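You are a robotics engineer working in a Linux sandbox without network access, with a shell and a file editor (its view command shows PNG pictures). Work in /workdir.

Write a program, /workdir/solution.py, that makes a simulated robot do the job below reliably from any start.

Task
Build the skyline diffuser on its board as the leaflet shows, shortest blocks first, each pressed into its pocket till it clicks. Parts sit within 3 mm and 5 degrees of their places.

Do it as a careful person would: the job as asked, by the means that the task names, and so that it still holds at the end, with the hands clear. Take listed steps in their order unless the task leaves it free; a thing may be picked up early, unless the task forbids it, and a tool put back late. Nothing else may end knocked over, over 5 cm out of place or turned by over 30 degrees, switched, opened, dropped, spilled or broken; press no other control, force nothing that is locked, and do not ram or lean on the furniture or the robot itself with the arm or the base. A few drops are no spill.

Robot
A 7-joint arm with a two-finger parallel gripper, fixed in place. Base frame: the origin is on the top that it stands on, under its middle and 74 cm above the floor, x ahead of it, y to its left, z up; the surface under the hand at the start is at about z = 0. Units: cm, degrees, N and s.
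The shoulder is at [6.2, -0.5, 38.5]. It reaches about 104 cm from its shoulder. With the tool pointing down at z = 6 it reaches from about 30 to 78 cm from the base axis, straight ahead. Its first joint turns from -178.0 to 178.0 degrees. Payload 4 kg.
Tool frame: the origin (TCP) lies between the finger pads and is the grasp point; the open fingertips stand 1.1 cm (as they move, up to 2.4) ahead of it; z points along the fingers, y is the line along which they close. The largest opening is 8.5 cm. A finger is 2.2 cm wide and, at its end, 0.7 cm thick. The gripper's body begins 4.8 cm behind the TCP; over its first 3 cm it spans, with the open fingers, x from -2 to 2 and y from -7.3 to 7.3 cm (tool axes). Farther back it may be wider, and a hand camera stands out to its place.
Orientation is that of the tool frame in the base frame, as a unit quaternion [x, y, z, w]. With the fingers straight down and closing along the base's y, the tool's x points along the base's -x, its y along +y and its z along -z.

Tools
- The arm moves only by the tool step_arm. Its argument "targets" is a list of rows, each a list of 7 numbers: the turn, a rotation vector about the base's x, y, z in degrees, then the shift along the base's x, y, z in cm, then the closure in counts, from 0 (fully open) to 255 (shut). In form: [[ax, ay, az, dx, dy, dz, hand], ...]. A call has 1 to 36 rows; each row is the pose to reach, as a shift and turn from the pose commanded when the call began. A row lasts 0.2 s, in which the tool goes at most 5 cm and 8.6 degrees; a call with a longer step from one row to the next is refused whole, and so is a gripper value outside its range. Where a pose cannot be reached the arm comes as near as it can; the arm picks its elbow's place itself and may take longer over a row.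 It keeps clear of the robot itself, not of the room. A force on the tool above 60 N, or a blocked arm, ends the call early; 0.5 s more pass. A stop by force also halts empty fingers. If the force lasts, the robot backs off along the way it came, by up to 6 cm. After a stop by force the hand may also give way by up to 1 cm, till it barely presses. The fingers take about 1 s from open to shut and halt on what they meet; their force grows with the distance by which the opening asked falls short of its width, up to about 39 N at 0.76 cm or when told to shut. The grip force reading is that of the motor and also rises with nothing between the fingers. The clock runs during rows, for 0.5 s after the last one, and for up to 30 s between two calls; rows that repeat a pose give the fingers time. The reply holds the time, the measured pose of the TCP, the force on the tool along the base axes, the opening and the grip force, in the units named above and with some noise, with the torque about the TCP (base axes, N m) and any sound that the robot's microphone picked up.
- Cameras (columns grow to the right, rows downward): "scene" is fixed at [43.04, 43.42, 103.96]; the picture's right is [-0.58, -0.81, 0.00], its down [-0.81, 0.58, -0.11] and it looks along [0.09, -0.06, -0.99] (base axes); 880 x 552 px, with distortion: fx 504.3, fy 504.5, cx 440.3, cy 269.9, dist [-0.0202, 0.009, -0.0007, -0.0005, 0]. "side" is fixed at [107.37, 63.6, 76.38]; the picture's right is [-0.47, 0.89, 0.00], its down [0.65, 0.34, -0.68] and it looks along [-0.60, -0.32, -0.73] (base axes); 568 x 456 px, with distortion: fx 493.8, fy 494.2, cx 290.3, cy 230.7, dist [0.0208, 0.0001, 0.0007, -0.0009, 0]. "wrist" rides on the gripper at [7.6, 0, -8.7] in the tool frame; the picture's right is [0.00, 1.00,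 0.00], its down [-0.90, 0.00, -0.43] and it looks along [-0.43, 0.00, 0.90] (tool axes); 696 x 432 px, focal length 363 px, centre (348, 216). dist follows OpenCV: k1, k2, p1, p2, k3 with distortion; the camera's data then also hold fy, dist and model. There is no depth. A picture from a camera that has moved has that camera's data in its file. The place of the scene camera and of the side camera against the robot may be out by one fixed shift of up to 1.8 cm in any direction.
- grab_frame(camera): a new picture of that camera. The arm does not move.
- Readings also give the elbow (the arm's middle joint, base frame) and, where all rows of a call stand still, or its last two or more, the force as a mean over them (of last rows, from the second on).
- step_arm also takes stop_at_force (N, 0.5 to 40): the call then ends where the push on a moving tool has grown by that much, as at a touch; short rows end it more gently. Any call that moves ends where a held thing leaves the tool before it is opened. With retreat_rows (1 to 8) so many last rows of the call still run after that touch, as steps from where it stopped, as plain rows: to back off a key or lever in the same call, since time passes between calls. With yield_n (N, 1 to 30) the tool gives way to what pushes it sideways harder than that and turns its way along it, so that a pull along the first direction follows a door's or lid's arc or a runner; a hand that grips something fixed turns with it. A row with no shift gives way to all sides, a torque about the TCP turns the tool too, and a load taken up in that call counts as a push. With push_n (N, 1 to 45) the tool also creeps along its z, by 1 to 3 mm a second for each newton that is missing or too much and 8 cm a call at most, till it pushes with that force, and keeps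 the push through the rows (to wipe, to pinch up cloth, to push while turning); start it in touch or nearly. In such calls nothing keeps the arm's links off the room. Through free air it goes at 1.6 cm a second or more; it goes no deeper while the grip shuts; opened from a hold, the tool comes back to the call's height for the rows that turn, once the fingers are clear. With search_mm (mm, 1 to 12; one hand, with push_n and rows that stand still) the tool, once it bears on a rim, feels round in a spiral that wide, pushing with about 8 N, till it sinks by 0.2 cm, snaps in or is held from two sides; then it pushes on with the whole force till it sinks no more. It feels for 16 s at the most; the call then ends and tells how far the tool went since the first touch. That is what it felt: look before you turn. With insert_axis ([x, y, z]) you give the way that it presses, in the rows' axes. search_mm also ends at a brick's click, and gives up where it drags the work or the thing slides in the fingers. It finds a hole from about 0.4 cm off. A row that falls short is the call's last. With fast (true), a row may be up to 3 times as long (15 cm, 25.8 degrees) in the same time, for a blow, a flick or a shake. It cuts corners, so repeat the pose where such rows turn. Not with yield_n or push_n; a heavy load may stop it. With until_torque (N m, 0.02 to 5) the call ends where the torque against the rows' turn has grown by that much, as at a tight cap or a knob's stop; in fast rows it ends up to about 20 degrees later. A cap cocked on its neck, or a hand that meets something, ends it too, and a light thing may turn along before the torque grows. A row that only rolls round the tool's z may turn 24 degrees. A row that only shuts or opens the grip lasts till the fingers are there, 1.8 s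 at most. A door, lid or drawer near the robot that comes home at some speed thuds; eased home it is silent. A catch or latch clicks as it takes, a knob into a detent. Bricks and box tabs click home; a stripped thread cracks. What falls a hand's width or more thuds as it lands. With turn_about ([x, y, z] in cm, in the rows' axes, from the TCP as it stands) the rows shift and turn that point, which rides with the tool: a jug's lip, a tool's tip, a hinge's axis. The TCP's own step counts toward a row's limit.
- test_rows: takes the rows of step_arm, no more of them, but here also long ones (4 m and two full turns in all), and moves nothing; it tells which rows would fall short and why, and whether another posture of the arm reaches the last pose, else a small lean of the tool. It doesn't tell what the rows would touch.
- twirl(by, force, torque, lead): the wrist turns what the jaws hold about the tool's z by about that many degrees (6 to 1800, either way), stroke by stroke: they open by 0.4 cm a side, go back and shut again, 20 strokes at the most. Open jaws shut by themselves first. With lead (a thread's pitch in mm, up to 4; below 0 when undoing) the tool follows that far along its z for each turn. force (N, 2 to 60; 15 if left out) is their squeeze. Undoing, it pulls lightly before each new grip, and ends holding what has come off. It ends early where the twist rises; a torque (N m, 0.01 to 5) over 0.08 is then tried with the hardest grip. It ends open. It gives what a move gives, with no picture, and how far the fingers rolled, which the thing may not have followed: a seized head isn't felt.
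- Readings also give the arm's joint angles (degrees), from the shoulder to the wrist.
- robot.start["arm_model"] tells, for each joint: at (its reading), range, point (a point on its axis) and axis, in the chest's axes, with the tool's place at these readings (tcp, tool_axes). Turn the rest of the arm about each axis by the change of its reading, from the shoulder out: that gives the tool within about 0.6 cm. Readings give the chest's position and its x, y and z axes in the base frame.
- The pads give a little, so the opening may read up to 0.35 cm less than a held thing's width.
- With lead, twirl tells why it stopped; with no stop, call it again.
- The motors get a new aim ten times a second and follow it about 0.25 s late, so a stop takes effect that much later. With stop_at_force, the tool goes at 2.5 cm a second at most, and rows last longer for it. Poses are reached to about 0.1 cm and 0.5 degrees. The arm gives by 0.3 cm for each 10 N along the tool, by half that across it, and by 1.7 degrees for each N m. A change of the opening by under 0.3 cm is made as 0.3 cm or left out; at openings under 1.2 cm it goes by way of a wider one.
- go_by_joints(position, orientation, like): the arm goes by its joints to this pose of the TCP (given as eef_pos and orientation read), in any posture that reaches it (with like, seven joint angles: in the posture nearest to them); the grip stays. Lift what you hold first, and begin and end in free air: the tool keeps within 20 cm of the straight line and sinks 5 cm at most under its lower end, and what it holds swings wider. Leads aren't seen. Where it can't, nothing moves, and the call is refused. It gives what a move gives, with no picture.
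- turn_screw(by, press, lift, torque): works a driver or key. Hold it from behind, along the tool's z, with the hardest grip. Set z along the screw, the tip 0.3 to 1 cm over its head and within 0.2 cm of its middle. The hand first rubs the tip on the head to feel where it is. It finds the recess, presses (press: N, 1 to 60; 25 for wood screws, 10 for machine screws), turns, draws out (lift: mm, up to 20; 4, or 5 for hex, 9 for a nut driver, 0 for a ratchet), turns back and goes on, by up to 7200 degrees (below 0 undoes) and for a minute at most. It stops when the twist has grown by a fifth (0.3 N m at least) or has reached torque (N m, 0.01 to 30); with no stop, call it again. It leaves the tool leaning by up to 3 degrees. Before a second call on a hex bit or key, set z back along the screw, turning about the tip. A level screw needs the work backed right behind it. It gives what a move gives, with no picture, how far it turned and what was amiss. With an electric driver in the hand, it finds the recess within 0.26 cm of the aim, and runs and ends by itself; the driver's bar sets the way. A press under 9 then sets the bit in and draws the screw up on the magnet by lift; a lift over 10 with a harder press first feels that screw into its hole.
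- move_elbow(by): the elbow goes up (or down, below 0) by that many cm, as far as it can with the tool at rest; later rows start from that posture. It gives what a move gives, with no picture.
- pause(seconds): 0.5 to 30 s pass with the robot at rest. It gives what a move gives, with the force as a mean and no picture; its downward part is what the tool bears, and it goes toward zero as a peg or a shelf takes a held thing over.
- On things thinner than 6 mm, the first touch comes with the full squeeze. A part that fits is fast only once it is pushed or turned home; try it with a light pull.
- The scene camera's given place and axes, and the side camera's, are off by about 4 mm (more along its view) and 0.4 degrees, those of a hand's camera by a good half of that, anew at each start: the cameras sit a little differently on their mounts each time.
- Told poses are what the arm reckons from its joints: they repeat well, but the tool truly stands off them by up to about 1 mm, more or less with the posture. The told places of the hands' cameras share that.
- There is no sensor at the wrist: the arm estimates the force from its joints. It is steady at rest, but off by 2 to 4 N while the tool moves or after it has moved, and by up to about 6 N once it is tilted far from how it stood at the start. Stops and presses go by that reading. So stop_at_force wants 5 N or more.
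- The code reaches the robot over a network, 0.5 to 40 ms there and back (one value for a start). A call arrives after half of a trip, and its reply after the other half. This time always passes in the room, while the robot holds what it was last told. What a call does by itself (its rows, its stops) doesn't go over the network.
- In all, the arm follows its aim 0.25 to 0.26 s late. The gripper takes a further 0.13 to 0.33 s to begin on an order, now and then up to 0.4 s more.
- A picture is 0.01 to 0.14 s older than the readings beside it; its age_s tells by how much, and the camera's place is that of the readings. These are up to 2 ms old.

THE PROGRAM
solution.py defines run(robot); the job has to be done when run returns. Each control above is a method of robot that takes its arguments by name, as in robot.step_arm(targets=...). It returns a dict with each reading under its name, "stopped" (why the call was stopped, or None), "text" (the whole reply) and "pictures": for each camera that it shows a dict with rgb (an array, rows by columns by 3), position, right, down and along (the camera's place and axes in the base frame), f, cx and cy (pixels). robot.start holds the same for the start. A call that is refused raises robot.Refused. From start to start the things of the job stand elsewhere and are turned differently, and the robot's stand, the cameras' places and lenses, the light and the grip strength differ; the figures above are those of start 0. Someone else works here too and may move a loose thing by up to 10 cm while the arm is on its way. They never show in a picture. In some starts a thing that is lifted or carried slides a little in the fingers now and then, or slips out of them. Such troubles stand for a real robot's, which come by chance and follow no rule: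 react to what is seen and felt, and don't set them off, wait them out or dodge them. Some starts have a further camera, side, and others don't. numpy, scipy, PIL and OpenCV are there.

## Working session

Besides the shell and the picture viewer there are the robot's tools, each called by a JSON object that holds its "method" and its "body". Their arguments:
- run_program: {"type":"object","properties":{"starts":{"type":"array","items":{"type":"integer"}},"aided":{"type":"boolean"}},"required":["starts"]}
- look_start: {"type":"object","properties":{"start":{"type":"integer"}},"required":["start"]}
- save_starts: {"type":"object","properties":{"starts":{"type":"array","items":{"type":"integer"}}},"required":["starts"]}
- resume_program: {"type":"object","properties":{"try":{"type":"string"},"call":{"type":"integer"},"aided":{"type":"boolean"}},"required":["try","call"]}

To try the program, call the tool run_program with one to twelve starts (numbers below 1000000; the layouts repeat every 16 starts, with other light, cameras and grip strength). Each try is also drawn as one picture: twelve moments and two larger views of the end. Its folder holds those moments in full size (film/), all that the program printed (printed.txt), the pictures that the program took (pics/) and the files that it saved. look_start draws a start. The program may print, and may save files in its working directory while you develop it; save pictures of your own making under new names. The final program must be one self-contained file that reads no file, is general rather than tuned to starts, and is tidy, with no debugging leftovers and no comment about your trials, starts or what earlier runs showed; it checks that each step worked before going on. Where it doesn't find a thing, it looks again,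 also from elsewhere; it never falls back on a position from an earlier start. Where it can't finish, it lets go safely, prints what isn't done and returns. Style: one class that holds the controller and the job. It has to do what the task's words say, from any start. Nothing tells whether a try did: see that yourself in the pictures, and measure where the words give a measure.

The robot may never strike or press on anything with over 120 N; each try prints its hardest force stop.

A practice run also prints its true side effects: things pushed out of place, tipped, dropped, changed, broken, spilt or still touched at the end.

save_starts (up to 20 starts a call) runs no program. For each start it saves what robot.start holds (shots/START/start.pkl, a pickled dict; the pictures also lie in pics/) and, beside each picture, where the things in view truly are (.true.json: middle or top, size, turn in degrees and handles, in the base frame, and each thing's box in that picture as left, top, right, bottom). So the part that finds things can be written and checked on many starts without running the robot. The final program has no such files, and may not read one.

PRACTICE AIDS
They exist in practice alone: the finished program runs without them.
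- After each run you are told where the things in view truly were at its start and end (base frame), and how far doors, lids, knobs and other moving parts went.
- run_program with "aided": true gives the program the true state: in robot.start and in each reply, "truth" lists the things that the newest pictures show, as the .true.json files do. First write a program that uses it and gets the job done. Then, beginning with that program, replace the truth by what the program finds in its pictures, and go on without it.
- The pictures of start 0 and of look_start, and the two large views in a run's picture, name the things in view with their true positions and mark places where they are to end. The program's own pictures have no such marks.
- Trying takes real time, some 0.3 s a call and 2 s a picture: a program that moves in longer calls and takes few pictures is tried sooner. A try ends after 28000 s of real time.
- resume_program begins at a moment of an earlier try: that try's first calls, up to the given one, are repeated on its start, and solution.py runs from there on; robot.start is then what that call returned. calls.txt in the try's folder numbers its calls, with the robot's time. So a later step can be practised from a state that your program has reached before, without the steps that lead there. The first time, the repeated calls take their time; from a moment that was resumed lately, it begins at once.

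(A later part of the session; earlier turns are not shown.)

```bash
cd /workdir && cat src/3_see.py src/4_survey.py
```

```text
    # ---------------------------------------------------------------- pictures

    @staticmethod
    def camera_pose(picture):
        pose = shift(*picture["position"])
        axes = np.array([picture["right"], picture["down"], picture["along"]]).T
        pose[:3, :3] = Rotation.from_matrix(axes).as_matrix()
        return pose

    def make_view(self, picture, on_hand):
        matrix = np.array([[picture["f"], 0, picture["cx"] - 0.5],
                           [0, picture.get("fy", picture["f"]), picture["cy"] - 0.5], [0, 0, 1]])
        image = np.array(picture["rgb"], np.float32)
        if "dist" in picture:
            image = cv2.undistort(image, matrix, np.array(picture["dist"], float))
        return Record(image=cv2.GaussianBlur(image, (0, 0), 0.6), focal=np.diag(matrix)[:2], centre=matrix[:2, 2],
                      told=self.camera_pose(picture), on_hand=on_hand, paints=None,
                      hand=[(self.tool @ pose, half) for pose, half in self.finger_boxes(self.reading["finger_gap"])])

    def look(self, camera="wrist"):
        return self.make_view(self.robot.grab_frame(camera=camera)["pictures"][camera], camera == "wrist")

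    def eye(self, view):
        return view.told @ self.mount if view.on_hand else view.told

    @staticmethod
    def project(view, seen):
        """Pixels of points given in the camera's frame."""
        return seen[..., :2] / np.maximum(seen[..., 2:], 0.3) * view.focal + view.centre

    def cover(self, view, boxes):
        """The pixels that these boxes take up."""
        mask = np.zeros(view.image.shape[:2], np.uint8)
        for solid in boxes:
            seen = carry(inv(self.eye(view)), corners(solid))
            if seen[:, 2].max() > 1:
                cv2.fillConvexPoly(mask, cv2.convexHull(np.round(self.project(view, seen)).astype(np.int32)), 1)
        return mask > 0

    def paints(self, view):
        """For each paint, from 0 to 1, how much each pixel looks like it. The board's wood is the yardstick."""
        if view.paints is None:
            raw = cv2.GaussianBlur(view.image, (0, 0), 0.8) + 2
            view.paints = {"label": ramp(np.log(raw[..., 2] / raw[..., 0]) + 0.35, 0.5),
                           "light": np.log(raw[..., 1])}
            if self.wood is not None and view.on_hand:
                r, g, b = np.log(raw / self.wood).transpose(2, 0, 1)
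                warm, cool, light = r - g, b - g, np.maximum(r, g)
                plain = ramp(0.33 - np.abs(warm), 0.12)
                found = {"yellow": ramp(-0.36 - cool, 0.2) * ramp(0.03 - warm - 0.2 * cool, 0.08),
                         "teal": ramp(-0.38 - warm, 0.2) * ramp(0.1 - warm * 0.5 - cool, 0.1),
                         "red": ramp(warm + 0.25 * cool - 0.36, 0.16),
                         "black": plain * ramp(b - r - 0.67 * light - 0.6, 0.25) * ramp(-0.2 - light, 0.3),
                         "paper": plain * ramp(cool - 0.1, 0.1) * ramp(light + 0.9, 0.3)}
                found["wood"] = np.clip(1 - sum(found.values()) - view.paints["label"], 0, 1)
                view.paints.update(found)
        return view.paints

    def votes(self, view, paint, known=()):
        """An image that is above 0 where the paint shows, below 0 where it doesn't, 0 where nothing can be told."""
        paints = self.paints(view)
        if paint == "light":
            vote = np.clip(8 * (paints[paint] - cv2.GaussianBlur(paints[paint], (0, 0), 5)), -1, 1)
        elif paint in HEIGHT:
            others = sum(paints[colour] for colour in HEIGHT if colour != paint)
            vote = 2 * paints[paint] - 1 + 0.9 * np.minimum(others, 1 - paints[paint])
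        else:
            vote = 2 * paints[paint] - 1
        vote[self.cover(view, grown(view.hand if view.on_hand else [], 0.1) + list(known))] = 0
        return vote.astype(np.float32)

    # ---------------------------------------------------------------- finding things by their paint

    def evidence(self, views, votes, patches, poses):
        """For each pose, the summed votes of the patches, and the most that they could have come to."""
        total, most = np.zeros((2, len(poses)))
        for paint in {part.paint for part in patches}:
            points, normals, weights = (np.concatenate([getattr(part, name) for part in patches if part.paint == paint])
                                        for name in ("points", "normals", "weights"))
            for view, vote in zip(views, votes):
                for first in range(0, len(poses), 2000):
                    some = slice(first, first + 2000)
                    relative = inv(self.eye(view)) @ poses[some]
                    seen = carry(relative, points)
                    eyes = inv(relative)[:, :3, 3]
                    facing = np.maximum(eyes @ normals.T - (points * normals).sum(1), 0) / norm(eyes, axis=1)[:, None]
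                    shown = sample(vote[paint], self.project(view, seen)) * facing
                    total[some] += shown @ weights
                    most[some] += np.abs(shown) @ np.abs(weights)
        return total, most

    def polish(self, views, votes, patches, pose, pivot, spread, rounds=7):
        """Improves a pose by ever smaller random trials about a pivot of its own."""
        for size in np.geomspace(1, 0.15, rounds):
            changes = self.random.normal(size=(40 * np.count_nonzero(spread), 6)) * spread * size
            changes[0] = 0
            middle = shift(*carry(pose, [pivot])[0])
            trials = middle @ twist(changes) @ inv(middle) @ pose
            total, most = self.evidence(views, votes, patches, trials)
            pose = trials[np.argmax(total)]
        return Record(pose=pose, total=total.max(), share=total.max() / max(most[np.argmax(total)], 1e-6))

    @staticmethod
    def block_patches(colour, pose=np.eye(4)):
        across, top = np.linspace(-1.55, 1.55, 5), HEIGHT[colour]
        levels = np.linspace(FOOT + 0.35, top - 0.35, int(top * 0.7) + 1)
        faces = [(np.eye(4), grid(across, across, [top]), 4 * HALF ** 2, (0, 0, 1)),
                 (np.eye(4), grid(across * 0.7, across * 0.7, [0]), -2 * FOOT_HALF ** 2, (0, 0, -1))]
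        faces += [(turn("z", 90 * side), grid([HALF], across, levels), 2 * HALF * (top - FOOT), (1, 0, 0))
                  for side in range(4)]
        return [patch(colour, carry(pose @ side, points), area, (pose @ side)[:3, :3] @ normal)
                for side, points, area, normal in faces]

    def spot_board(self, views):
        """The board's rough pose, from its label, a cool strip amid wood, and from its ribs and blocks."""
        middle, top = np.mean(LABEL_Y), [BOARD_TOP]
        along, across = np.linspace(-6.6, 6.6, 15), np.array([-1.0, 1.0])
        label = [patch("label", grid(along, middle + 0.5 * across, top), 2.0),
                 patch("label", grid(along, middle + 1.3 * across, top), -2.0),
                 patch("label", grid(7.7 * across, middle + 0.4 * across, top), -0.6)]
        patches = list(label)
        filled = {block.cell: block.colour for block in self.in_state("set", "seated")}
        ring = np.array([(1, 0, 0), (-1, 0, 0), (0, 1, 0), (0, -1, 0)])
        for cell, (x, y) in POCKETS.items():
            if cell in filled:
                top_face = self.block_patches(filled[cell], shift(x, y, POCKET_FLOOR))[0]
                patches.append(patch(filled[cell], top_face.points[::3], 0.2))
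            else:
                patches += [patch("light", (x, y, BOARD_TOP) + size * ring, weight)
                            for size, weight in ((2.0, 0.15), (1.35, -0.15))]
        votes = [{paint: self.votes(view, paint) for paint in {part.paint for part in patches}} for view in views]
        spots = grid(np.arange(-40, 100, 0.7), np.arange(-100, 100, 0.7), top)
        spots = spots[np.abs(norm(spots - self.shoulder, axis=1) - 62) < 28]
        around = 1.3 * np.r_[ring, grid(0.7 * across, 0.7 * across, [0])]
        thin = [patch("label", 0.3 * ring, 1.0), patch("label", around, -1.0)]
        order = np.argsort(-self.evidence(views, votes, thin, shift(*spots.T))[0])[:700]
        strips = (shift(*spots[order, :2].T, 0)[:, None] @ turn("z", np.arange(0, 180, 5))).reshape(-1, 4, 4)
        scores, trials = self.evidence(views, votes, label, strips @ shift(0, -middle, 0))[0], []
        for _ in range(3):
            strip = strips[np.argmax(scores)]
            scores[norm(strips[:, :3, 3] - strip[:3, 3], axis=1) < 6] = -np.inf
            trials += [self.polish(views, votes, patches, strip @ turn("z", flip) @ shift(0, -middle, 0),
                                   (0, middle, 0), np.array([0.6, 0.6, 0, 0, 0, 3])) for flip in (0, 180)]
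        return max(trials, key=lambda trial: trial.total)

    def spot_sheet(self, views):
        """The leaflet, if it shows: its margin is paper, while its map and the table beside it are not."""
        face = turn("x", SHEET_LEAN)
        along, up = np.linspace(-SHEET_HALF + 0.5, SHEET_HALF - 0.5, 30), np.linspace(1, 13, 8)
        beside = np.linspace(0, 6, 5)
        patches = [patch("paper", carry(face, grid(along, [0.3, 0.9], [0])), 3.0),
                   patch("paper", carry(face, grid(along[[0, -1]], up, [0])), 2.0),
                   patch("paper", carry(face, grid([-19.5, -9.5, 4.0, 6.2, 19.0], up, [0])), 2.0),
                   patch("paper", carry(face @ shift(*MAP_MIDDLE, 0), grid(beside - 3, beside - 3, [0])), -4.0),
                   patch("paper", grid(along, [-0.4, -1.5], [0]), -3.0),
                   patch("paper", carry(face, grid([-SHEET_HALF - 0.6, SHEET_HALF + 0.6], beside, [0])), -2.0)]
        votes = [{"paper": self.votes(view, "paper")} for view in views]
        around = grid(np.arange(0, 360, 4), np.arange(-24, 25, 3), np.arange(10, 40, 1.5))
        poses = self.board.pose @ turn("z", around[:, 0]) @ shift(around[:, 1], around[:, 2], 0)
        if self.sheet:
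            poses = self.sheet.pose @ twist(grid(*[np.arange(-12, 12.1, 1.5)] * 2, [0], [0], [0], np.arange(-28, 29, 4)))
        total, most = self.evidence(views, votes, patches, poses)
        found = self.polish(views, votes, patches, poses[np.argmax(total - 0.5 * most)], (0, 0, 0),
                            np.array([1.5, 1.5, 0, 0, 0, 3]), 9)
        return found if found.share > 0.85 and found.total > 5 else None

    def read_map(self, views):
        """The colour of each pocket on the leaflet's map from above; empty if it can't be read."""
        slots = [colour for colour in HEIGHT for _ in range(COUNT[colour])]
        marks = np.array([grid([x - 1, x + 1], [y - 1, y + 1], [0]) for x, y in POCKETS.values()]) * MAP_SCALE
        best, colours = 0, {}
        for x, y in MAP_MIDDLE + grid(np.linspace(-1.2, 1.2, 7), np.linspace(-0.8, 0.8, 5)):
            points = carry(self.sheet.pose @ turn("x", SHEET_LEAN) @ shift(x, y, 0), marks)
            shown, looks = np.zeros((len(POCKETS), len(slots))), np.zeros((len(POCKETS), 1))
            for view in views:
                pixels = self.project(view, carry(inv(self.eye(view)), points))
                free = self.in_sight(view, points.reshape(-1, 3), self.solids()).reshape(points.shape[:2])
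                shown += np.array([(sample(self.paints(view)[colour], pixels) * free).sum(1) for colour in slots]).T
                looks += free.sum(1, keepdims=True)
            shown /= np.maximum(looks, 1)
            cells, picks = linear_sum_assignment(-shown)
            if shown[cells, picks].sum() > best and np.sum(shown[cells, picks] < 0.5) <= 1:
                best, colours = shown[cells, picks].sum(), {cell: slots[pick] for cell, pick in zip(POCKETS, picks)}
        return colours

    def resting_poses(self, colour):
        """Ways for a block to rest with its body's middle over the origin, in groups: upright, upside down, lying."""
        top = HEIGHT[colour]
        lying = shift(-(top + FOOT) / 2, 0, HALF) @ turn("y", 90)
        square = turn("z", np.arange(0, 90, 15))
        return [square, square @ shift(0, 0, top) @ turn("y", 180), turn("z", np.arange(0, 360, 15)) @ lying]

    def candidates(self, colour, views, votes, anywhere):
        """Poses to try for a block, at the spots that show its paint in most views; their groups; and their odds."""
        spots = grid(np.arange(-50, 51), np.arange(-40, 41), np.arange(2, 18, 1.5) if anywhere else [HALF])
        odds = 1 - 0.7 * ramp(np.max(np.abs(spots[:, :2]) - (36, 30), axis=1), 10)
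        spots = carry(self.board.pose, spots)
        wide = [{colour: cv2.dilate(vote[colour], np.ones((7, 7)))} for vote in votes]
        total, most = self.evidence(views, wide, [patch(colour, np.zeros((1, 3)), 1.0)], shift(*spots.T))
        good = np.nonzero(total > np.maximum(0.45 * most, 0.4))[0]
        good = good[distance_to(spots[good], self.room_boxes() + self.solids()).min(1) > 1]
        good = good[np.argsort(-(total * odds)[good])[:250 if anywhere else 500]]
        if anywhere:
            turns = np.c_[np.zeros((150, 3)), Rotation.random(150, self.random).as_rotvec(degrees=True)]
            groups = np.split(twist(turns) @ shift(0, 0, -(HEIGHT[colour] + FOOT) / 2), 3)
        else:
            spots[:, 2], groups = 0, self.resting_poses(colour)
        kinds = np.concatenate([np.full(len(group), kind) for kind, group in enumerate(groups)])
        poses = (shift(*spots[good].T)[:, None] @ np.concatenate(groups)).reshape(-1, 4, 4)
        return poses, np.tile(kinds, len(good)), np.repeat(odds[good], len(kinds))

    def find_blocks(self, colour, views, anywhere=False):
        """Adds the blocks of a colour that the model lacks: at rest on the table or, failing that, in any pose."""
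        top, patches = HEIGHT[colour], self.block_patches(colour)
        pivot = (0, 0, (top + FOOT) / 2)
        spread = np.array([0.6, 0.6, 0.6, 12, 12, 12] if anywhere else [0.5, 0.5, 0, 0, 0, 7])

        def unexplained():
            known = [self.block_boxes(colour, block.pose)[0] for block in self.blocks if block.colour == colour]
            return [{colour: self.votes(view, colour, grown(known, 0.1))} for view in views]

        votes = unexplained()
        poses, kinds, odds = self.candidates(colour, views, votes, anywhere)
        scores = self.evidence(views, votes, patches, poses)[0]
        middles = carry(poses, [pivot])[:, 0]
        for _ in range(self.missing(colour) + 10):
            if not self.missing(colour) or not len(poses) or np.max(scores * odds) < 3:
                return
            near = norm(middles[:, :2] - middles[np.argmax(scores * odds), :2], axis=1) < 2 + top / 3
            picks = [np.argmax(scores * odds * near * (kinds == kind)) for kind in set(kinds[near & (scores * odds > 3)])]
            trials = [self.polish(views, votes, patches, poses[pick], pivot, spread, 12 if anywhere else 7)
                      for pick in picks]
            block = self.confirm(colour, trials, views, ANY_WAY if anywhere else ON_TABLE)
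            if block:
                self.blocks.append(block)
< truncated lines 236-267 >
...boxes_of(["loose"], without, 0.15)
                + self.boxes_of(["held", "set", "seated"], without, -0.03))

    def in_sight(self, view, points, solids):
        eye = self.eye(view)
        seen = carry(inv(eye), points)
        pixels = self.project(view, seen)
        free = (seen[:, 2] > 2) & (pixels > 4).all(1) & (pixels < np.array(view.image.shape[1::-1]) - 5).all(1)
        free[free] = ~hidden(eye[:3, 3], points[free], solids + view.hand)
        return free

    def match_edges(self, view, edges, pose, solids, reach):
        """Looks across each visible edge point, as far as reach, for the edge in the picture."""
        counts = [len(edge.points) for edge in edges]
        along, middle, faces, paint = (np.repeat([getattr(edge, name) for edge in edges], counts, axis=0)
                                       for name in ("along", "middle", "faces", "paint"))
        points, part = np.concatenate([edge.points for edge in edges]), np.repeat(1 / np.array(counts), counts)
        relative = inv(self.eye(view)) @ pose
        sight = inv(relative)[:3, 3] - points
        widths = view.focal[0] * np.einsum("nfi,ni->nf", faces, sight / np.sum(sight ** 2, axis=1, keepdims=True))
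        crease = widths.min(1) > 1
        keep = np.where(crease, widths.min(1), widths.max(1)) > 2.5
        keep[keep] = self.in_sight(view, carry(pose, points[keep]), solids)
        within = self.project(view, carry(relative, points + 0.1 * (middle - points)))[None]
        for colour in set(HEIGHT) & set(self.paints(view)):
            keep &= (sample(self.paints(view)[colour], within)[0] < 0.6) | ~np.isin(paint, list(set(HEIGHT) - {colour}))
        if not keep.any():
            return None
        points, crease, paint = points[keep], crease[keep], paint[keep]
        seen = carry(relative, points)
        pixels = self.project(view, seen)
        tangent = self.project(view, carry(relative, points + 0.05 * along[keep])) - pixels
        tangent /= np.maximum(norm(tangent, axis=1, keepdims=True), 1e-9)
        normal = tangent[:, ::-1] * (1, -1)
        inward = self.project(view, carry(relative, points + 0.05 * (middle[keep] - points))) - pixels
        normal[(normal * inward).sum(1) > 0] *= -1
        scale = view.focal[0] / seen[:, 2]
        stride = np.maximum(reach * scale, 3.5) / 10
        line = pixels[:, None] + (stride[:, None] * np.arange(-11, 12))[..., None] * normal[:, None]
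        out, side = (np.maximum(stride, 1)[:, None] * normal)[:, None], 1.2 * tangent[:, None]
        inner, outer = (sum(sample(view.image, line + sign * out + k * side) for k in (-1, 0, 1)) / 3 for sign in (-1, 1))
        step = np.where((paint == "pocket")[:, None], np.maximum((outer - inner).sum(2), 0) / np.sqrt(3),
                        norm(outer - inner, axis=2))
        score = step / (norm(inner + outer, axis=2).mean(1, keepdims=True) / 2 + 25)
        for name in set(paint) & set(self.paints(view)):
            rows = paint == name
            inside, outside = (sample(self.paints(view)[name], line[rows] + sign * 2.5 * out[rows]) for sign in (-1, 1))
            beyond = 1.0 if name == "wood" else np.where(crease[rows, None], 0.1 + 0.9 * outside, 1 - 0.5 * outside)
            score[rows] *= (0.1 + 0.9 * inside) * beyond
        score[:, 1:-1] *= (step[:, 1:-1] >= step[:, :-2]) & (step[:, 1:-1] >= step[:, 2:])
        best = 1 + np.argmax(score[:, 1:-1] * np.exp(-(np.arange(-10, 11) / 11) ** 2), axis=1)
        every = np.arange(len(points))
        before, peak, after = (step[every, best + k] for k in (-1, 0, 1))
        fraction = np.clip(0.5 * (after - before) / np.maximum(2 * peak - before - after, 1e-6), -0.5, 0.5)
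        target = pixels + (stride * (best - 11 + fraction))[:, None] * normal
        return Record(view=view, points=points, target=target, normal=normal, scale=scale, score=score[every, best],
                      weight=ramp(score[every, best] - 0.06, 0.08), paint=paint, part=part[keep] * np.where(paint == "wood", 0.1, 1))

    def fit(self, edges, pose, frame, slack, views, solids, reaches, calibrate=False):
        """Moves a pose, about a frame and within its slack, till the edges lie on those in the pictures.

        solids(pose) gives what may hide them. With calibrate, the camera's mount is fitted too.
        """
        start, mount, change = pose, self.mount, np.zeros(12)
        prior = np.diag(1 / np.r_[slack, ON_MOUNT if calibrate else np.full(6, 1e-5)] ** 2)
        result = Record(pose=pose, support=0.0, seen=0, contrast=0.0, spread=slack)
        for reach in reaches:
            matches = [match for view in views if (match := self.match_edges(view, edges, pose, solids(pose), reach))]
            if not matches:
                break
            weight, scale, score, part = (np.concatenate([getattr(match, name) for match in matches])
                                          for name in ("weight", "scale", "score", "part"))
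            for softness in (0.6, 0.4, 0.3, 0.25):
                errors, slopes = map(np.concatenate, zip(*(self.edge_errors(match, pose, frame) for match in matches)))
                trust = weight / (1 + (errors / np.maximum(softness * reach * scale, 0.8)) ** 2) ** 2
                normal = slopes.T @ (slopes * trust[:, None]) + prior
                change += np.linalg.solve(normal, slopes.T @ (errors * trust) - prior @ change)
                pose = frame @ twist(change[:6]) @ inv(frame) @ start
                if calibrate:
                    self.mount = mount @ twist(change[6:])
            close = np.abs(errors) < np.maximum(0.12 * scale, 1.3)
            result = Record(pose=pose, support=np.average(close * weight, weights=part), seen=len(errors), matches=matches,
                            contrast=np.sum(close * np.minimum(score, 0.2) - 0.06), errors=errors,
                            spread=np.sqrt(np.diag(inv(normal)))[:6])
        return result

    def edge_errors(self, match, pose, frame):
        """How far each edge point is from its match, in pixels, and how pose and mount change that."""
        eye = self.eye(match.view)
        seen = carry(inv(eye) @ pose, match.points)
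        errors = ((match.target - self.project(match.view, seen)) * match.normal).sum(1)
        pull = np.c_[match.normal, -(match.normal * seen[:, :2]).sum(1) / seen[:, 2]] * match.view.focal[0] / seen[:, 2:]
        to_frame = inv(frame) @ eye
        framed = pull @ to_frame[:3, :3].T
        degree = np.radians(1)
        return errors, np.c_[framed, degree * np.cross(carry(to_frame, seen), framed), -pull, -degree * np.cross(seen, pull)]

    def fit_block(self, block, views, slack, reaches=(0.8, 0.4, 0.2), frame=None):
        body, foot = self.block_boxes(block.colour, np.eye(4))
        others = self.solids(block)
        return self.fit(edges_of(body, block.colour) + edges_of(foot, "wood"), block.pose,
                        shift(*(block.pose @ body[0])[:3, 3]) if frame is None else frame, slack, views,
                        lambda pose: others + grown(self.block_boxes(block.colour, pose), -0.03), reaches)

    def fit_board(self, views, slack=ON_TABLE, reaches=(0.8, 0.4, 0.2), calibrate=False):
        """Fits the rim, the label, the empty pockets and the blocks that are seated."""
        top, frame = (BOARD_TOP, BOARD_TOP), np.eye(4)
        edges = edges_of(box(frame, (-BOARD_X, BOARD_X), (-BOARD_Y, BOARD_Y), top), "wood", 0.6)
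        edges += edges_of(box(frame, LABEL_X, LABEL_Y, top), "label")
        filled = {block.cell: block.colour for block in self.in_state("set", "seated")}
        for cell, (x, y) in POCKETS.items():
            if cell in filled:
                edges += edges_of(self.block_boxes(filled[cell], shift(x, y, POCKET_FLOOR))[0], filled[cell], 0.5)
            else:
                span = (-POCKET_HALF, POCKET_HALF)
                edges += edges_of(box(shift(x, y, POCKET_LIP), span, span, (0, 0)), "pocket", 0.6)
        start = self.board.pose

        def solids(pose):
            self.set_board(pose)
            return self.solids()

        fit = self.fit(edges, start, start, slack, views, solids, reaches, calibrate)
        self.set_board(start)
        return fit

    # ---------------------------------------------------------------- looking round

    def look_at(self, target, distance=46.0, lean=20.0, spin=0.0):
        """Takes a wrist picture of a point, from the free pose nearest to the lean and spin asked; [] if there is none."""
        options = grid(np.arange(-20, 56, 5), spin + np.array([0, -30, 30]), [0, 8])
        axes = (turn("z", self.bearing(np.asarray(target))) @ turn("y", -options[:, 0])
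                @ turn("z", 180 + options[:, 1]) @ DOWN)
        aim = self.lens @ turn("x", 17 if self.held else 7) @ shift(0, 0, distance + options[:, 2])
        poses = shift(*(target - (axes @ aim)[:, :3, 3]).T) @ axes
        joints, fits = self.inverse(poses)
        fits &= self.agility(joints) > AGILITY
        fits &= clearance(poses, self.hand_boxes(FULL_GAP), self.obstacles(), 2.5) > 2
        fits &= poses[:, 2, 3] > (19 if self.sheet or distance < 35 else 31)
        costs = np.abs(options[:, 0] - lean) + np.abs(options[:, 1] - spin) + 2 * options[:, 2]
        for pick in [i for i in np.argsort(costs) if fits[i]][:3]:
            try:
                self.travel(poses[pick])
                view = self.look()
                view.hand += grown(self.load_boxes(self.tool), 1.0)
                return [view]
            except (RuntimeError, self.robot.Refused) as reason:
                print(f"A view is out of reach: {reason}")
        return []

    def overview(self, places, **how):
        """Pictures of places on the table, given in the board's frame."""
        return [view for x, y in places for view in self.look_at(carry(self.board.pose, [(x, y, 0)])[0], **how)]

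    def leave_start(self):
        """Lifts the hand and swings it toward the work before the wrist turns, since a wall may be near."""
        self.rise(max(40 - self.tool[2, 3], 2))
        swing = (self.bearing(self.board.pose[:3, 3]) - self.bearing(self.tool[:3, 3]) + 180) % 360 - 180
        swings = np.linspace(0, swing, 2 + int(abs(swing) / 60))[1:]
        self.follow(self.joints + np.outer(swings, np.eye(7)[0]))

    def find_board(self):
        """Finds the board, and on it calibrates the wrist camera's mount and colours. Returns the pictures."""
        scene = self.make_view(self.robot.start["pictures"]["scene"], False)
        self.board = Record(pose=self.spot_board([scene]).pose)
        self.leave_start()
        for spin in (0, 60, -60):
            views = self.overview([(21, -3), (-21, -3), (0, -3)], spin=spin)
            spotted = self.spot_board(views)
            self.board.pose, self.mount = spotted.pose, np.eye(4)
            fit = self.fit_board(views, calibrate=True)
            if fit.support > 0.6:
                self.set_board(fit.pose)
                for side in (-120, 0, 120):
                    views += self.look_at(self.board.pose[:3, 3] + (0, 0, BOARD_TOP), 29, 0, side)
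                fit = self.fit_board(views, reaches=(0.8, 0.5, 0.3, 0.2, 0.15), calibrate=True)
            if fit.support > 0.7 and len(views) >= 4:
                self.set_board(fit.pose)
                self.measure_wood(views)
                return views
            fixed = [self.look(name) for name in self.robot.start["pictures"] if name != "wrist"]
            self.board.pose = max((self.spot_board([view]) for view in fixed), key=lambda found: found.total).pose
        raise RuntimeError("the board was not found")

    def measure_wood(self, views):
        rim = carry(self.board.pose, grid([-8.7, 8.7], np.linspace(-9, 9, 12), [BOARD_TOP]))
        shades = [sample(view.image, self.project(view, carry(inv(self.eye(view)), rim))[None])[0][
                      self.in_sight(view, rim, [])] for view in views]
        self.wood = np.median(np.concatenate(shades), axis=0) + 2
        for view in views:
            view.paints = None

    def read_leaflet(self, views):
        for spin in (0, 60, -60, None):
            self.sheet = None
            self.sheet = self.spot_sheet(views)
            target = carry(self.board.pose, [(0, 16, 0)])[0]
            if self.sheet:
                self.colours = self.read_map(views)
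                target = carry(self.sheet.pose @ turn("x", SHEET_LEAN), [(*MAP_MIDDLE, 0)])[0]
            if self.colours:
                return
            if spin is not None:
                views += self.look_at(target, 40, spin=spin)
        raise RuntimeError("the leaflet could not be read")

    def take_stock(self, views):
        """Finds all loose blocks, looking from further places for as long as some are missing."""
        more = iter([([(17, -14), (-17, -14)], 50), ([(17, 8), (-17, 8)], -50), ([(36, -3), (-36, -3)], 0),
                     ([(0, -4)], 110), ([(0, -4)], -110)])
        for attempt in itertools.count():
            self.blocks = self.in_state("held", "set", "seated")
            for anywhere in (False, True) if attempt else (False,):
                for colour in reversed(HEIGHT):
                    if self.missing(colour):
                        self.find_blocks(colour, views, anywhere)
            places, spin = next(more, (None, None))
            if not places or not any(map(self.missing, HEIGHT)):
                break
            views += self.overview(places, spin=spin)
        for block in self.in_state("loose"):
            self.table_points.append(block.pose[:2, 3])
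            for cell in self.free_cells(block.colour):
                off = inv(self.seat(cell)) @ block.pose
                square = np.abs(off[:3, :3]).max(1).min() > 0.99 and off[2, 2] > 0
                if square and (np.abs(off[:3, 3]) < (0.4, 0.4, 1.0)).all() and self.jammed.count(cell) < 2:
                    block.state, block.cell, block.pose = "set", cell, self.seat(cell)

    def prepare(self):
        views = self.find_board()
        self.read_leaflet(views)
        self.take_stock(views)

    def survey(self):
        """Finds the board and the loose blocks anew, after something was not as the model had it."""
        views, self.doubtful = self.doubtful, []
        if not self.held:
            self.set_gap(FULL_GAP)
        for spin in (0, 70, -70):
            views += self.overview([(0, -8)] if spin else [(21, -3), (-21, -3), (0, -3)], spin=spin)
            before = self.board.pose
            fits = [self.fit_board(views)]
            self.set_board(self.spot_board(views).pose)
            fits.append(self.fit_board(views))
            best = max(fits, key=lambda fit: fit.support * fit.seen)
            self.set_board(best.pose if best.support > 0.5 else before)
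            if best.support > 0.5:
                break
        else:
            raise RuntimeError("the board was not found again")
        self.sheet = self.spot_sheet(views) or self.sheet
        self.take_stock(views)
```

```bash
cd /workdir && cat src/5_plan.py
```

```text
    # ---------------------------------------------------------------- planning

    def grips(self, colour):
        """Tool poses in a block's frame, which lean about the line on which the fingers close, and their costs."""
        top = HEIGHT[colour]
        deepest = top - FOOT - 0.3
        depths = np.unique(np.minimum([1.7, 2.1, 3.1, (3.1 + deepest) / 2, deepest], deepest))
        lean, depth = grid(np.arange(-180, 180, 7.5), depths).T
        level = top - depth + 1.1 * np.abs(np.sin(np.radians(lean))) + np.maximum(np.cos(np.radians(lean)), 0)
        poses = shift(0, 0, level) @ turn("y", lean) @ DOWN @ shift(0, 0, 1 - self.fingertip(GRIP_GAP))
        free = clearance(poses, self.hand_boxes(NARROW_GAP), self.block_boxes(colour, np.eye(4))) > 0.3
        return poses[free], np.interp(depth, [1.7, 2.1, 3.1, 10], [1.0, 0.2, 0, 1.0])[free]

    def rate(self, tools, *without, gap=NARROW_GAP):
        """What it costs to have the hand at each of these poses; inf where it can't go down to them."""
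        flat, costs = tools.reshape(-1, 4, 4), np.full(tools.shape[:-2], np.inf)
        some = np.nonzero((flat[:, 2, 0] > -0.55) & (np.abs(flat[:, 2, 1]) < 0.6) & (flat[:, 2, 2] < 0.05))[0]
        joints, fits = self.inverse(flat[some])
        column = [joints]
        for lift in (4, 8, 13):
            joints, fits_above = self.inverse(shift(0, 0, lift) @ flat[some], column[-1])
            fits &= fits_above & (np.abs(joints - column[-1]).max(1) < 30)
            column.append(joints)
        fits[fits] = clearance(flat[some[fits]], self.hand_boxes(gap), self.obstacles(*without), 0.2) > 0.1
        poses, column = flat[some[fits]], np.array(column)[:, fits]
        room = clearance(poses, self.hand_boxes(WIDE_GAP), self.room_boxes() + self.loose_boxes(*without))
        margin = np.minimum(column - JOINT_LOW, JOINT_HIGH - column).min((0, 2))
        agility = np.min([self.agility(joints) for joints in column], axis=0)
        tilt = np.degrees(np.arccos(np.clip(-poses[:, 2, 2], -1, 1)))
        costs.flat[some[fits]] = ((tilt / 40) ** 2 + 2 * np.maximum(-poses[:, 2, 0], 0) + 4 * np.abs(poses[:, 2, 1])
                                  + 1.2 * (1 - room) + np.maximum(1 - margin / 12, 0)
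                                  + np.sum((column[-1][:, [4, 6]] / (100, 280)) ** 2, axis=1)
                                  + np.interp(agility / AGILITY, [0.6, 1, 1.5], [10, 1, 0]))
        for failed in self.failed_poses:
            costs += 2.0 * (np.abs(tools - failed) / (0.3, 0.3, 0.3, 2.0) < 1).all((-1, -2))
        return costs

    def table_poses(self, block):
        """Upright and lying poses for a block, at the roomiest spots amid those where things stood on the table."""
        hull = cv2.convexHull(np.array(self.table_points, np.float32))
        spots = carry(self.board.pose, grid(np.arange(-36, 37, 2), np.arange(-30, 31, 2), [HALF]))
        spots = spots[[cv2.pointPolygonTest(hull, tuple(spot[:2]), True) > 0.5 for spot in spots]]
        room = distance_to(spots, self.room_boxes() + self.loose_boxes(block) + [self.board_box()]).min(1)
        scores = np.minimum(room, 9) - 0.1 * np.abs(norm(spots[:, :2] - self.shoulder[:2], axis=1) - 52)
        chosen = []
        for _ in range(8):
            chosen.append(spots[np.argmax(scores)])
            scores[norm(spots - chosen[-1], axis=1) < 6] = -np.inf
        upright, _, lying = self.resting_poses(block.colour)
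        poses = (shift(*np.array(chosen).T[:2], 0)[:, None] @ np.r_[upright[::2], lying[::2]]).reshape(-1, 4, 4)
        others = self.room_boxes() + self.loose_boxes(block) + [self.board_box()]
        return poses[clearance(poses, self.block_boxes(block.colour, np.eye(4)), others, 2.5) > 2]

    def free_cells(self, colour):
        filled = [block.cell for block in self.in_state("set", "seated")]
        return [cell for cell in self.colours if self.colours[cell] == colour and cell not in filled]

    def rate_seats(self, block, grips):
        """Costs of pressing a block in, by free pocket, quarter turn and grip."""
        seats = np.array([self.seat(cell) for cell in self.free_cells(block.colour)])
        tools = seats[:, None, None] @ QUARTERS[:, None] @ grips
        off_board = norm((tools @ self.lens - self.board.pose)[..., :2, 3], axis=-1)
        return np.where(tools[..., 2, 2] < -0.45, self.rate(tools, block) + 0.04 * off_board, np.inf)

    def rate_put_downs(self, block, grips):
        """Poses on the table, and by pose, quarter turn and grip the costs of going on from there with a new grip."""
        poses = self.table_poses(block)
        second, costs = self.grips(block.colour)
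        costs = costs + self.rate_seats(block, second).min((0, 1))
        second, costs = second[np.isfinite(costs)], costs[np.isfinite(costs)]
        onward = (self.rate(poses[:, None, None] @ QUARTERS[:, None] @ second, block) + costs).min((1, 2), initial=np.inf)
        poses, onward = poses[np.isfinite(onward)], onward[np.isfinite(onward)]
        if block.colour != self.colour_in_turn():
            onward += 8 * ramp(16 - self.distance_to_work(poses[:, :3, 3]), 12)
        return poses, self.rate(poses[:, None, None] @ QUARTERS[:, None] @ grips, block) + onward[:, None, None] + REGRIP

    def distance_to_work(self, points):
        work = [block for block in self.in_state("loose") if block.colour == self.colour_in_turn()]
        return np.min([norm(points - block.pose[:3, 3], axis=1) for block in work], axis=0, initial=100)

    def rate_picks(self, block, *without):
        """A block's grips, and what it costs to take it by each and get it into its pocket."""
        grips, costs = self.grips(block.colour)
        picks = self.rate(block.pose @ QUARTERS[:, None] @ grips, block, *without) + costs
        some = np.isfinite(picks).any(0)
        grips, picks = grips[some], picks[:, some]
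        onward = np.full(len(grips), np.inf)
        if block.colour == self.colour_in_turn():
            onward = self.rate_seats(block, grips).min((0, 1))
        if len(grips) and np.min(picks + onward) > picks.min() + REGRIP + 1.5:
            onward = np.minimum(onward, self.rate_put_downs(block, grips)[1].min((0, 1), initial=np.inf))
        return (QUARTERS[:, None] @ grips).reshape(-1, 4, 4), (picks + onward).ravel()

    def choose_pick(self, blocks):
        """The cheapest of these blocks to take and its grip, or None."""
        best, choice = np.inf, None
        for block in blocks:
            grips, costs = self.rate_picks(block)
            if len(costs) and costs.min() + block.moves < best:
                best, choice = costs.min() + block.moves, (block, grips[np.argmin(costs)])
        return choice

    def blocks_in_way(self, block):
        """The fewest loose blocks that would have to go for the hand to get at this one."""
        others = [other for other in self.in_state("loose") if other is not block]
        grips, costs = self.rate_picks(block, *others)
        tools, costs = block.pose @ grips[np.isfinite(costs)], costs[np.isfinite(costs)]
        if not len(tools) or not others:
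            return []
        hits = np.array([clearance(tools, self.hand_boxes(WIDE_GAP), self.block_boxes(other.colour, other.pose)) < 0.5
                         for other in others])
        best = np.argmin(costs + np.array([4 + 4 * other.moves for other in others]) @ hits)
        return [other for other, hit in zip(others, hits[:, best]) if hit]

    def opening_for(self, tool, block):
        """How wide the fingers can open there."""
        room = [clearance(tool[None], self.finger_boxes(gap), self.obstacles(block))[0] for gap in (NARROW_GAP, WIDE_GAP)]
        return WIDE_GAP if room[1] > min(room[0] - 0.05, 0.3) else NARROW_GAP
```

```bash
cd /workdir && cat src/6_job.py; cat tail.txt; cat mk.sh
```

```text
    # ---------------------------------------------------------------- taking a block

    def shows(self, block, view):
        """False if a block's paint is missing from where it ought to show in the picture."""
        faces = [face for face in self.block_patches(block.colour, block.pose)
                 if face.weights[0] > 0 and (self.eye(view)[:3, 3] - face.points[0]) @ face.normals[0] > 3]
        points = np.concatenate([face.points for face in faces] + [np.zeros((0, 3))])
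        points = points[self.in_sight(view, points, self.solids(block))]
        if len(points) < 20:
            return True
        pixels = self.project(view, carry(inv(self.eye(view)), points))
        return sample(self.paints(view)[block.colour], pixels[None]).mean() > 0.55

    def check_loose(self, block, views):
        """Refits the block to be taken, and makes sure that neither it nor a neighbour has been moved."""
        fit = self.fit_block(block, views, block.slack)
        near = [other for other in self.in_state("loose") if norm(other.pose[:2, 3] - block.pose[:2, 3]) < 20]
        if fit.support < 0.6 or fit.seen < 20 or not all(self.shows(other, views[-1]) for other in near):
            self.doubtful = views[-1:]
            raise RuntimeError(f"the {block.colour} block or a neighbour is not where it was")
        block.pose = fit.pose

    def clear_of(self, block, tool):
        """The tool's pose drawn up along its pads till the fingertips are above the block."""
        up = np.array([0, 0, 1]) - tool[2, 1] * tool[:3, 1]
        top = max(corners(part)[:, 2].max() for part in self.block_boxes(block.colour, block.pose))
        tips = min(corners((tool @ pose, half))[:, 2].min() for pose, half in self.finger_boxes(WIDE_GAP))
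        return shift(*up / up[2] * (top + 1.5 - tips)) @ tool

    def take(self, block, grip):
        self.attempted = block.pose @ grip
        gap = self.opening_for(block.pose @ grip, block)
        self.set_gap(gap)
        self.travel(block.pose @ grip)
        views = [self.look()]
        self.check_loose(block, views)
        self.reach(self.clear_of(block, block.pose @ grip))
        self.check_loose(block, views + [self.look()])
        self.settle(self.clear_of(block, block.pose @ grip))
        self.reach(block.pose @ grip)
        self.settle(block.pose @ grip)
        self.set_gap(0)
        if abs(self.reading["finger_gap"] - GRIP_GAP) > 0.35:
            self.set_gap(max(gap, self.reading["finger_gap"] + 0.6))
            raise RuntimeError(f"the fingers did not get hold of the {block.colour} block")
        self.held, self.grip, block.state = block, grip, "held"
        self.rise(3)

    # ---------------------------------------------------------------- placing a block

    def check_held(self, view):
        """Measures how the block sits in the fingers, as it may have slid or turned about the pads."""
        block, pads = self.held, self.tool @ shift(0, 0, 1)
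        expected = block.pose
        steady, fit = (self.fit_block(block, [view], slack, frame=pads) for slack in (ACROSS_PADS, IN_HAND))
        if fit.support < 0.7:
            changes = grid(np.arange(-2, 2.1, 0.5), [0], np.arange(-2, 4.1, 0.5), [0], np.arange(-45, 46, 5), [0])
            poses = pads @ twist(changes) @ inv(pads) @ expected
            scores = self.evidence([view], [{block.colour: self.votes(view, block.colour)}],
                                   self.block_patches(block.colour), poses)[0]
            for pick in np.argsort(-scores)[:60:4]:
                block.pose = poses[pick]
                fit = max(fit, self.fit_block(block, [view], IN_HAND, frame=pads), key=lambda trial: trial.contrast)
        turned = norm(fit.pose[:3, 2] - expected[:3, 2]) * (HEIGHT[block.colour] - FOOT)
        if turned < 0.14 and steady.support > fit.support - 0.12:
            fit = steady
        if fit.support > 0.5:
            self.grip = inv(fit.pose) @ self.tool
        block.pose = self.tool @ inv(self.grip)

    def check_board(self, view):
        fit = self.fit_board([view])
        if fit.support < 0.55:
            raise RuntimeError("the board is not where it was")
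        self.set_board(fit.pose)

    def choose_place(self):
        """Where the held block goes next: its pose and its pocket, or None for a place on the table."""
        block, best = self.held, (np.inf, None, None)
        if block.colour == self.colour_in_turn():
            costs = self.rate_seats(block, self.grip[None])[..., 0]
            cell, quarter = np.unravel_index(np.argmin(costs), costs.shape)
            best = costs.min(), QUARTERS[quarter], self.free_cells(block.colour)[cell]
        if best[0] > REGRIP + 1.5:
            poses, costs = self.rate_put_downs(block, self.grip[None])
            if np.min(costs, initial=np.inf) < best[0]:
                spot, quarter, _ = np.unravel_index(np.argmin(costs), costs.shape)
                best = costs.min(), poses[spot] @ QUARTERS[quarter], None
        return best[1:] if np.isfinite(best[0]) else (self.any_table_pose(), None)

    def any_table_pose(self):
        poses = (self.table_poses(self.held)[:, None] @ QUARTERS).reshape(-1, 4, 4)
        costs = self.rate(poses @ self.grip, self.held)
        if not np.isfinite(costs).any():
            raise RuntimeError(f"there is no place to put the {self.held.colour} block down")
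        return poses[np.argmin(costs)]

    def place(self):
        pose, cell = self.choose_place()
        goal = (self.seat(cell) @ pose if cell else pose) @ self.grip
        self.attempted = goal
        self.travel(goal)
        view = self.look()
        self.check_held(view)
        if cell:
            self.check_board(view)
        if not np.isfinite(self.rate(((self.seat(cell) @ pose if cell else pose) @ self.grip)[None], self.held)[0]):
            self.failed_poses.append(goal)
            if sum(np.allclose(goal, failed, atol=1) for failed in self.failed_poses) < 3:
                return
        if cell:
            self.insert(cell, pose)
        else:
            self.put_down(pose, view)

    def let_go(self, state):
        block, self.held = self.held, None
        block.state = state
        self.set_gap(self.opening_for(self.tool, block))
        self.move(self.clear_of(block, self.tool))

    def put_down(self, pose, view):
        if not all(self.shows(other, view) for other in self.in_state("loose")):
            self.survey()
        self.reach(shift(0, 0, 1.5) @ pose @ self.grip)
        self.move(shift(0, 0, -0.4) @ pose @ self.grip, guard=6)
        block = self.held
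        if block.pose[2, 3] > pose[2, 3] + 0.7:
            raise RuntimeError(f"the {block.colour} block met something above the table")
        self.let_go("loose")
        block.pose, block.slack, block.moves = pose, ON_TABLE, block.moves + 1

    def insert(self, cell, quarter):
        """Lines the held block up over its pocket, lowers it between its neighbours and presses till it clicks."""
        block = self.held
        tops = [HEIGHT[other.colour] for other in self.in_state("set", "seated")
                if np.abs(np.subtract(other.cell, cell)).max() == 1]
        above = shift(0, 0, max(tops, default=FOOT) + 0.8)
        self.reach(above @ self.seat(cell) @ quarter @ self.grip)
        view = self.look()
        self.check_held(view)
        self.check_board(view)
        self.settle(above @ self.seat(cell) @ quarter @ self.grip)
        self.clicked = False
        for search in (True, True, False):
            self.move(shift(0, 0, POCKET_FLOOR - 0.2 - block.pose[2, 3]) @ self.tool, guard=7)
            if block.pose[2, 3] < BOARD_TOP - 0.1:
                break
            if not search:
                raise RuntimeError(f"the {block.colour} block did not go into its pocket")
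            self.step(np.zeros((5, 6)), push_n=14, search_mm=3, insert_axis=[0, 0, -1])
        self.let_go("set")
        block.cell, block.pose = cell, self.seat(cell)
        if self.tool[2, 2] < -0.75 and np.isfinite(self.rate(self.touching(block, self.tool)[None], block, gap=0)[0]):
            self.press_home(block)

    def touching(self, block, tools):
        """The tool's poses, shifted till the shut fingertips rest on the middle of the block's top."""
        tips = tools @ shift(np.clip(-10 * tools[..., 2, 0], -1.1, 1.1), 0, self.fingertip(0))
        return shift(*(carry(block.pose, [(0, 0, HEIGHT[block.colour])])[0] - tips[..., :3, 3]).T) @ tools

    def press_home(self, block):
        """Presses the block under the hand into its pocket with the shut fingertips, till it clicks."""
        touch = self.touching(block, self.tool)
        self.set_gap(0)
        self.reach(shift(0, 0, 1.5) @ touch)
        self.move(shift(0, 0, -0.4) @ touch, guard=7)
        for force in (26, 32, 38):
            if not self.clicked and self.tool[2, 3] < touch[2, 3] + FOOT:
                self.press(force)
        standing_out = self.tool[2, 3] - touch[2, 3]
        self.rise(2)
        if abs(standing_out) > (0.6 if self.clicked else 0.3):
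            block.state = "loose"
            self.jammed.append(block.cell)
            raise RuntimeError(f"the {block.colour} block does not sit in its pocket")
        block.state = "seated"

    def go_and_press(self, block):
        """Goes to a block that stands in its pocket but has not clicked, and presses it."""
        spin, lean = grid(np.arange(0, 360, 15), [0, 10, 20, 30]).T
        touches = self.touching(block, turn("z", spin) @ turn("y", lean) @ DOWN)
        costs = self.rate(touches, block, gap=0)
        if not np.isfinite(costs.min()):
            raise RuntimeError(f"the hand can't get at the {block.colour} block in pocket {block.cell}")
        self.attempted = touches[np.argmin(costs)]
        self.set_gap(FULL_GAP)
        self.travel(self.attempted)
        view = self.look()
        self.check_board(view)
        if not self.shows(block, view):
            block.state = "loose"
            raise RuntimeError(f"the {block.colour} block does not stand in its pocket")
        self.clicked = False
        self.press_home(block)

    # ---------------------------------------------------------------- the job

    def colour_in_turn(self):
        """The shortest kind that still has a free pocket."""
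        return next((colour for colour in HEIGHT if self.free_cells(colour)), None)

    def advance(self):
        """Takes the next step of the job."""
        if self.held:
            return self.place()
        if self.in_state("set"):
            return self.go_and_press(min(self.in_state("set"), key=lambda block: HEIGHT[block.colour]))
        blocks = [block for block in self.in_state("loose") if block.colour == self.colour_in_turn()]
        if not blocks:
            raise RuntimeError(f"no {self.colour_in_turn()} block is to be seen")
        choice = self.choose_pick(blocks)
        choice = choice or self.choose_pick([other for block in blocks for other in self.blocks_in_way(block)])
        if not choice:
            raise RuntimeError(f"the hand can't get at the {self.colour_in_turn()} block")
        self.take(*choice)

    def recover(self):
        """Backs off from a step that went wrong and looks at everything again."""
        if self.attempted is not None:
            self.failed_poses.append(self.attempted)
        self.attempted = None
        self.rise(6)
        self.survey()

    def work(self):
        """Takes step after step till all blocks are home, or till so many steps in a row have brought none home."""
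        unsure, steps = False, 0
        while len(self.in_state("seated")) < len(POCKETS) and steps < PATIENCE:
            seated = len(self.in_state("seated"))
            try:
                if unsure:
                    self.recover()
                unsure = False
                self.advance()
            except (RuntimeError, self.robot.Refused) as reason:
                print(f"Looking again: {reason}.")
                unsure, steps = True, steps + 2
            steps = 0 if len(self.in_state("seated")) > seated else steps + 1

    def withdraw(self):
        """Lays down what the hand still holds and lifts the hand clear."""
        if self.held:
            pose = self.any_table_pose()
            self.travel(pose @ self.grip)
            self.put_down(pose, self.look())
        self.rise(15)

    def build(self):
        for stage in (self.prepare, self.work, self.withdraw):
            try:
                stage()
            except (RuntimeError, self.robot.Refused) as reason:
                print(f"Stopped: {reason}.")
                break
        home = [block.cell for block in self.in_state("seated")]
        left = [f"row {row + 1}, column {col + 1}" for row, col in POCKETS if (row, col) not in home]
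        print(f"Not done: no block has clicked home in {'; '.join(left)}." if left else "The diffuser is built.")


def run(robot):
    DiffuserBuilder(robot).build()


# ================================================================ development tail (not part of the final program)
import pickle, time, traceback
np.set_printoptions(suppress=True, precision=2, linewidth=200)
class _Rec:
    def __init__(s, robot):
        s.r = robot; s.start = robot.start; s.Refused = robot.Refused; s.log = []; s.truth = robot.start.get('truth')
    def __getattr__(s, name):
        f = getattr(s.r, name)
        def call(**kw):
            try: r = f(**kw)
            except s.Refused as e:
                s.log.append((name, kw, str(e))); print('REFUSED', name, e); raise
            d = dict(r)
            if name == 'grab_frame':
                s.truth = r.get('truth'); d['pictures'] = {c: {k: v for k, v in p.items() if k != 'rgb'} for c, p in r['pictures'].items()}
            s.log.append((name, kw, d))
            st = r.get('stopped') or ''
            if 'as much as was asked' in st: st = 'touch'
            if st == 'touch' and not r.get('heard'): return r
            if name != 'grab_frame' and (st or r.get('heard') or norm(r['contact_force']) > 9 or 'search_mm' in kw): print(f"    [{len(s.log)}] {'SEARCH ' * ('search_mm' in kw)}{st} {r.get('heard') or ''} F={r['contact_force']} {r.get('the tool went since the first touch') or ''} z={r['eef_pos'][2]}")
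            return r
        return call
def _err(b, k):
    if not b.robot.truth: return ''
    c = carry(k.pose, [(0, 0, HEIGHT[k.colour] / 2)])[0]
    T = [t for t in b.robot.truth if k.colour in t['name']]
    if not T: return 'none'
    t = min(T, key=lambda t: norm(c - t['centre']))
    return f"err {c - t['centre']} tilt {np.degrees(np.arccos(min(1, k.pose[2, 2]))):.1f}/{t['tilt']}"
def _wrap(name, after):
    f = getattr(DiffuserBuilder, name)
    def g(s, *a, **kw):
        t = time.process_time(); r = f(s, *a, **kw); after(s, r, time.process_time() - t, *a, **kw); return r
    setattr(DiffuserBuilder, name, g)
_last = {}
def _tilt(T): return round(np.degrees(np.arccos(np.clip(-T[2, 2], -1, 1))))
_wrap('fit_block', lambda s, r, t, *a, **k: _last.update(block=r))
_wrap('fit_board', lambda s, r, t, *a, **k: _last.update(board=r))
_wrap('find_board', lambda s, r, t: print('BOARD', s.board.pose[:2, 3], np.r_[difference(np.eye(4), s.mount)], round(_last['board'].support, 2), len(r), 't', s.reading['t']))
_wrap('read_leaflet', lambda s, r, t, v: print('MAP', ''.join(s.colours.get((i, j), '-')[0] for i in range(4) for j in range(4)), s.sheet.pose[:2, 3], len(v)))
_wrap('take_stock', lambda s, r, t, v: print('STOCK', len(s.blocks), 'views', len(v), f'cpu {t:.0f}', [(k.colour[0], k.pose[:3, 3].round(1).tolist(), round(k.pose[2, 2], 1)) for k in s.in_state('loose') if k.pose[2, 2] < .9 or k.slack is ANY_WAY], 't', s.reading['t']))
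_wrap('choose_pick', lambda s, r, t, b: print('PICK', r and (r[0].colour, r[0].pose[:2, 3], 'tilt', _tilt(r[0].pose @ r[1]), 'lean', _tilt(r[1])), f'cpu {t:.1f} [{len(s.robot.log)}] t', s.reading['t']))
_wrap('choose_place', lambda s, r, t: print('  PLACE', r[1] or (r[0][:3, 3], r[0][2, 2]), f'cpu {t:.1f}'))
_wrap('check_loose', lambda s, r, t, k, v: print(f"  loose {_last['block'].support:.2f}/{_last['block'].seen}", _err(s, k)))
_ch = DiffuserBuilder.check_held
def _check_held(s, view):
    g = s.grip; _ch(s, view); d = np.r_[difference(shift(0, 0, -1) @ inv(g) @ g @ shift(0, 0, 1), shift(0, 0, -1) @ inv(s.grip) @ g @ shift(0, 0, 1))]
    print(f"  held {_last['block'].support:.2f}/{_last['block'].seen} moved {d[[0,1,2,4]]}", _err(s, s.held))
DiffuserBuilder.check_held = _check_held
_cb = DiffuserBuilder.check_board
def _check_board(s, view):
    p = s.board.pose
    try: _cb(s, view)
    finally: print(f"  board {_last['board'].support:.2f}/{_last['board'].seen} moved {np.r_[difference(p, s.board.pose)][[0, 1, 5]]}")
DiffuserBuilder.check_board = _check_board
_lg = DiffuserBuilder.let_go
def _let_go(s, state):
    k = s.held
    if state == 'set': print('  ->', state, 'z', round(k.pose[2, 3], 2))
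    _lg(s, state)
DiffuserBuilder.let_go = _let_go
_wrap('press_home', lambda s, r, t, k: print('  HOME' if s.clicked else '  NO CLICK', k.cell))
def run(robot):
    rec = _Rec(robot); b = DiffuserBuilder(rec)
    try: b.build()
    except Exception: traceback.print_exc(file=__import__('sys').stdout)
    pass
    print('END t', b.reading['t'], 'calls', len(rec.log), 'seated', len(b.in_state('seated')))
    pickle.dump((dict(robot.start), rec.log), open('log.pkl', 'wb'))
#!/bin/bash
cd /workdir; cat src/*.py > main.py
if [ "$1" = final ]; then cp main.py solution.py; else cat main.py tail.txt > solution.py; fi
python -c "import solution" && wc -l solution.py
```

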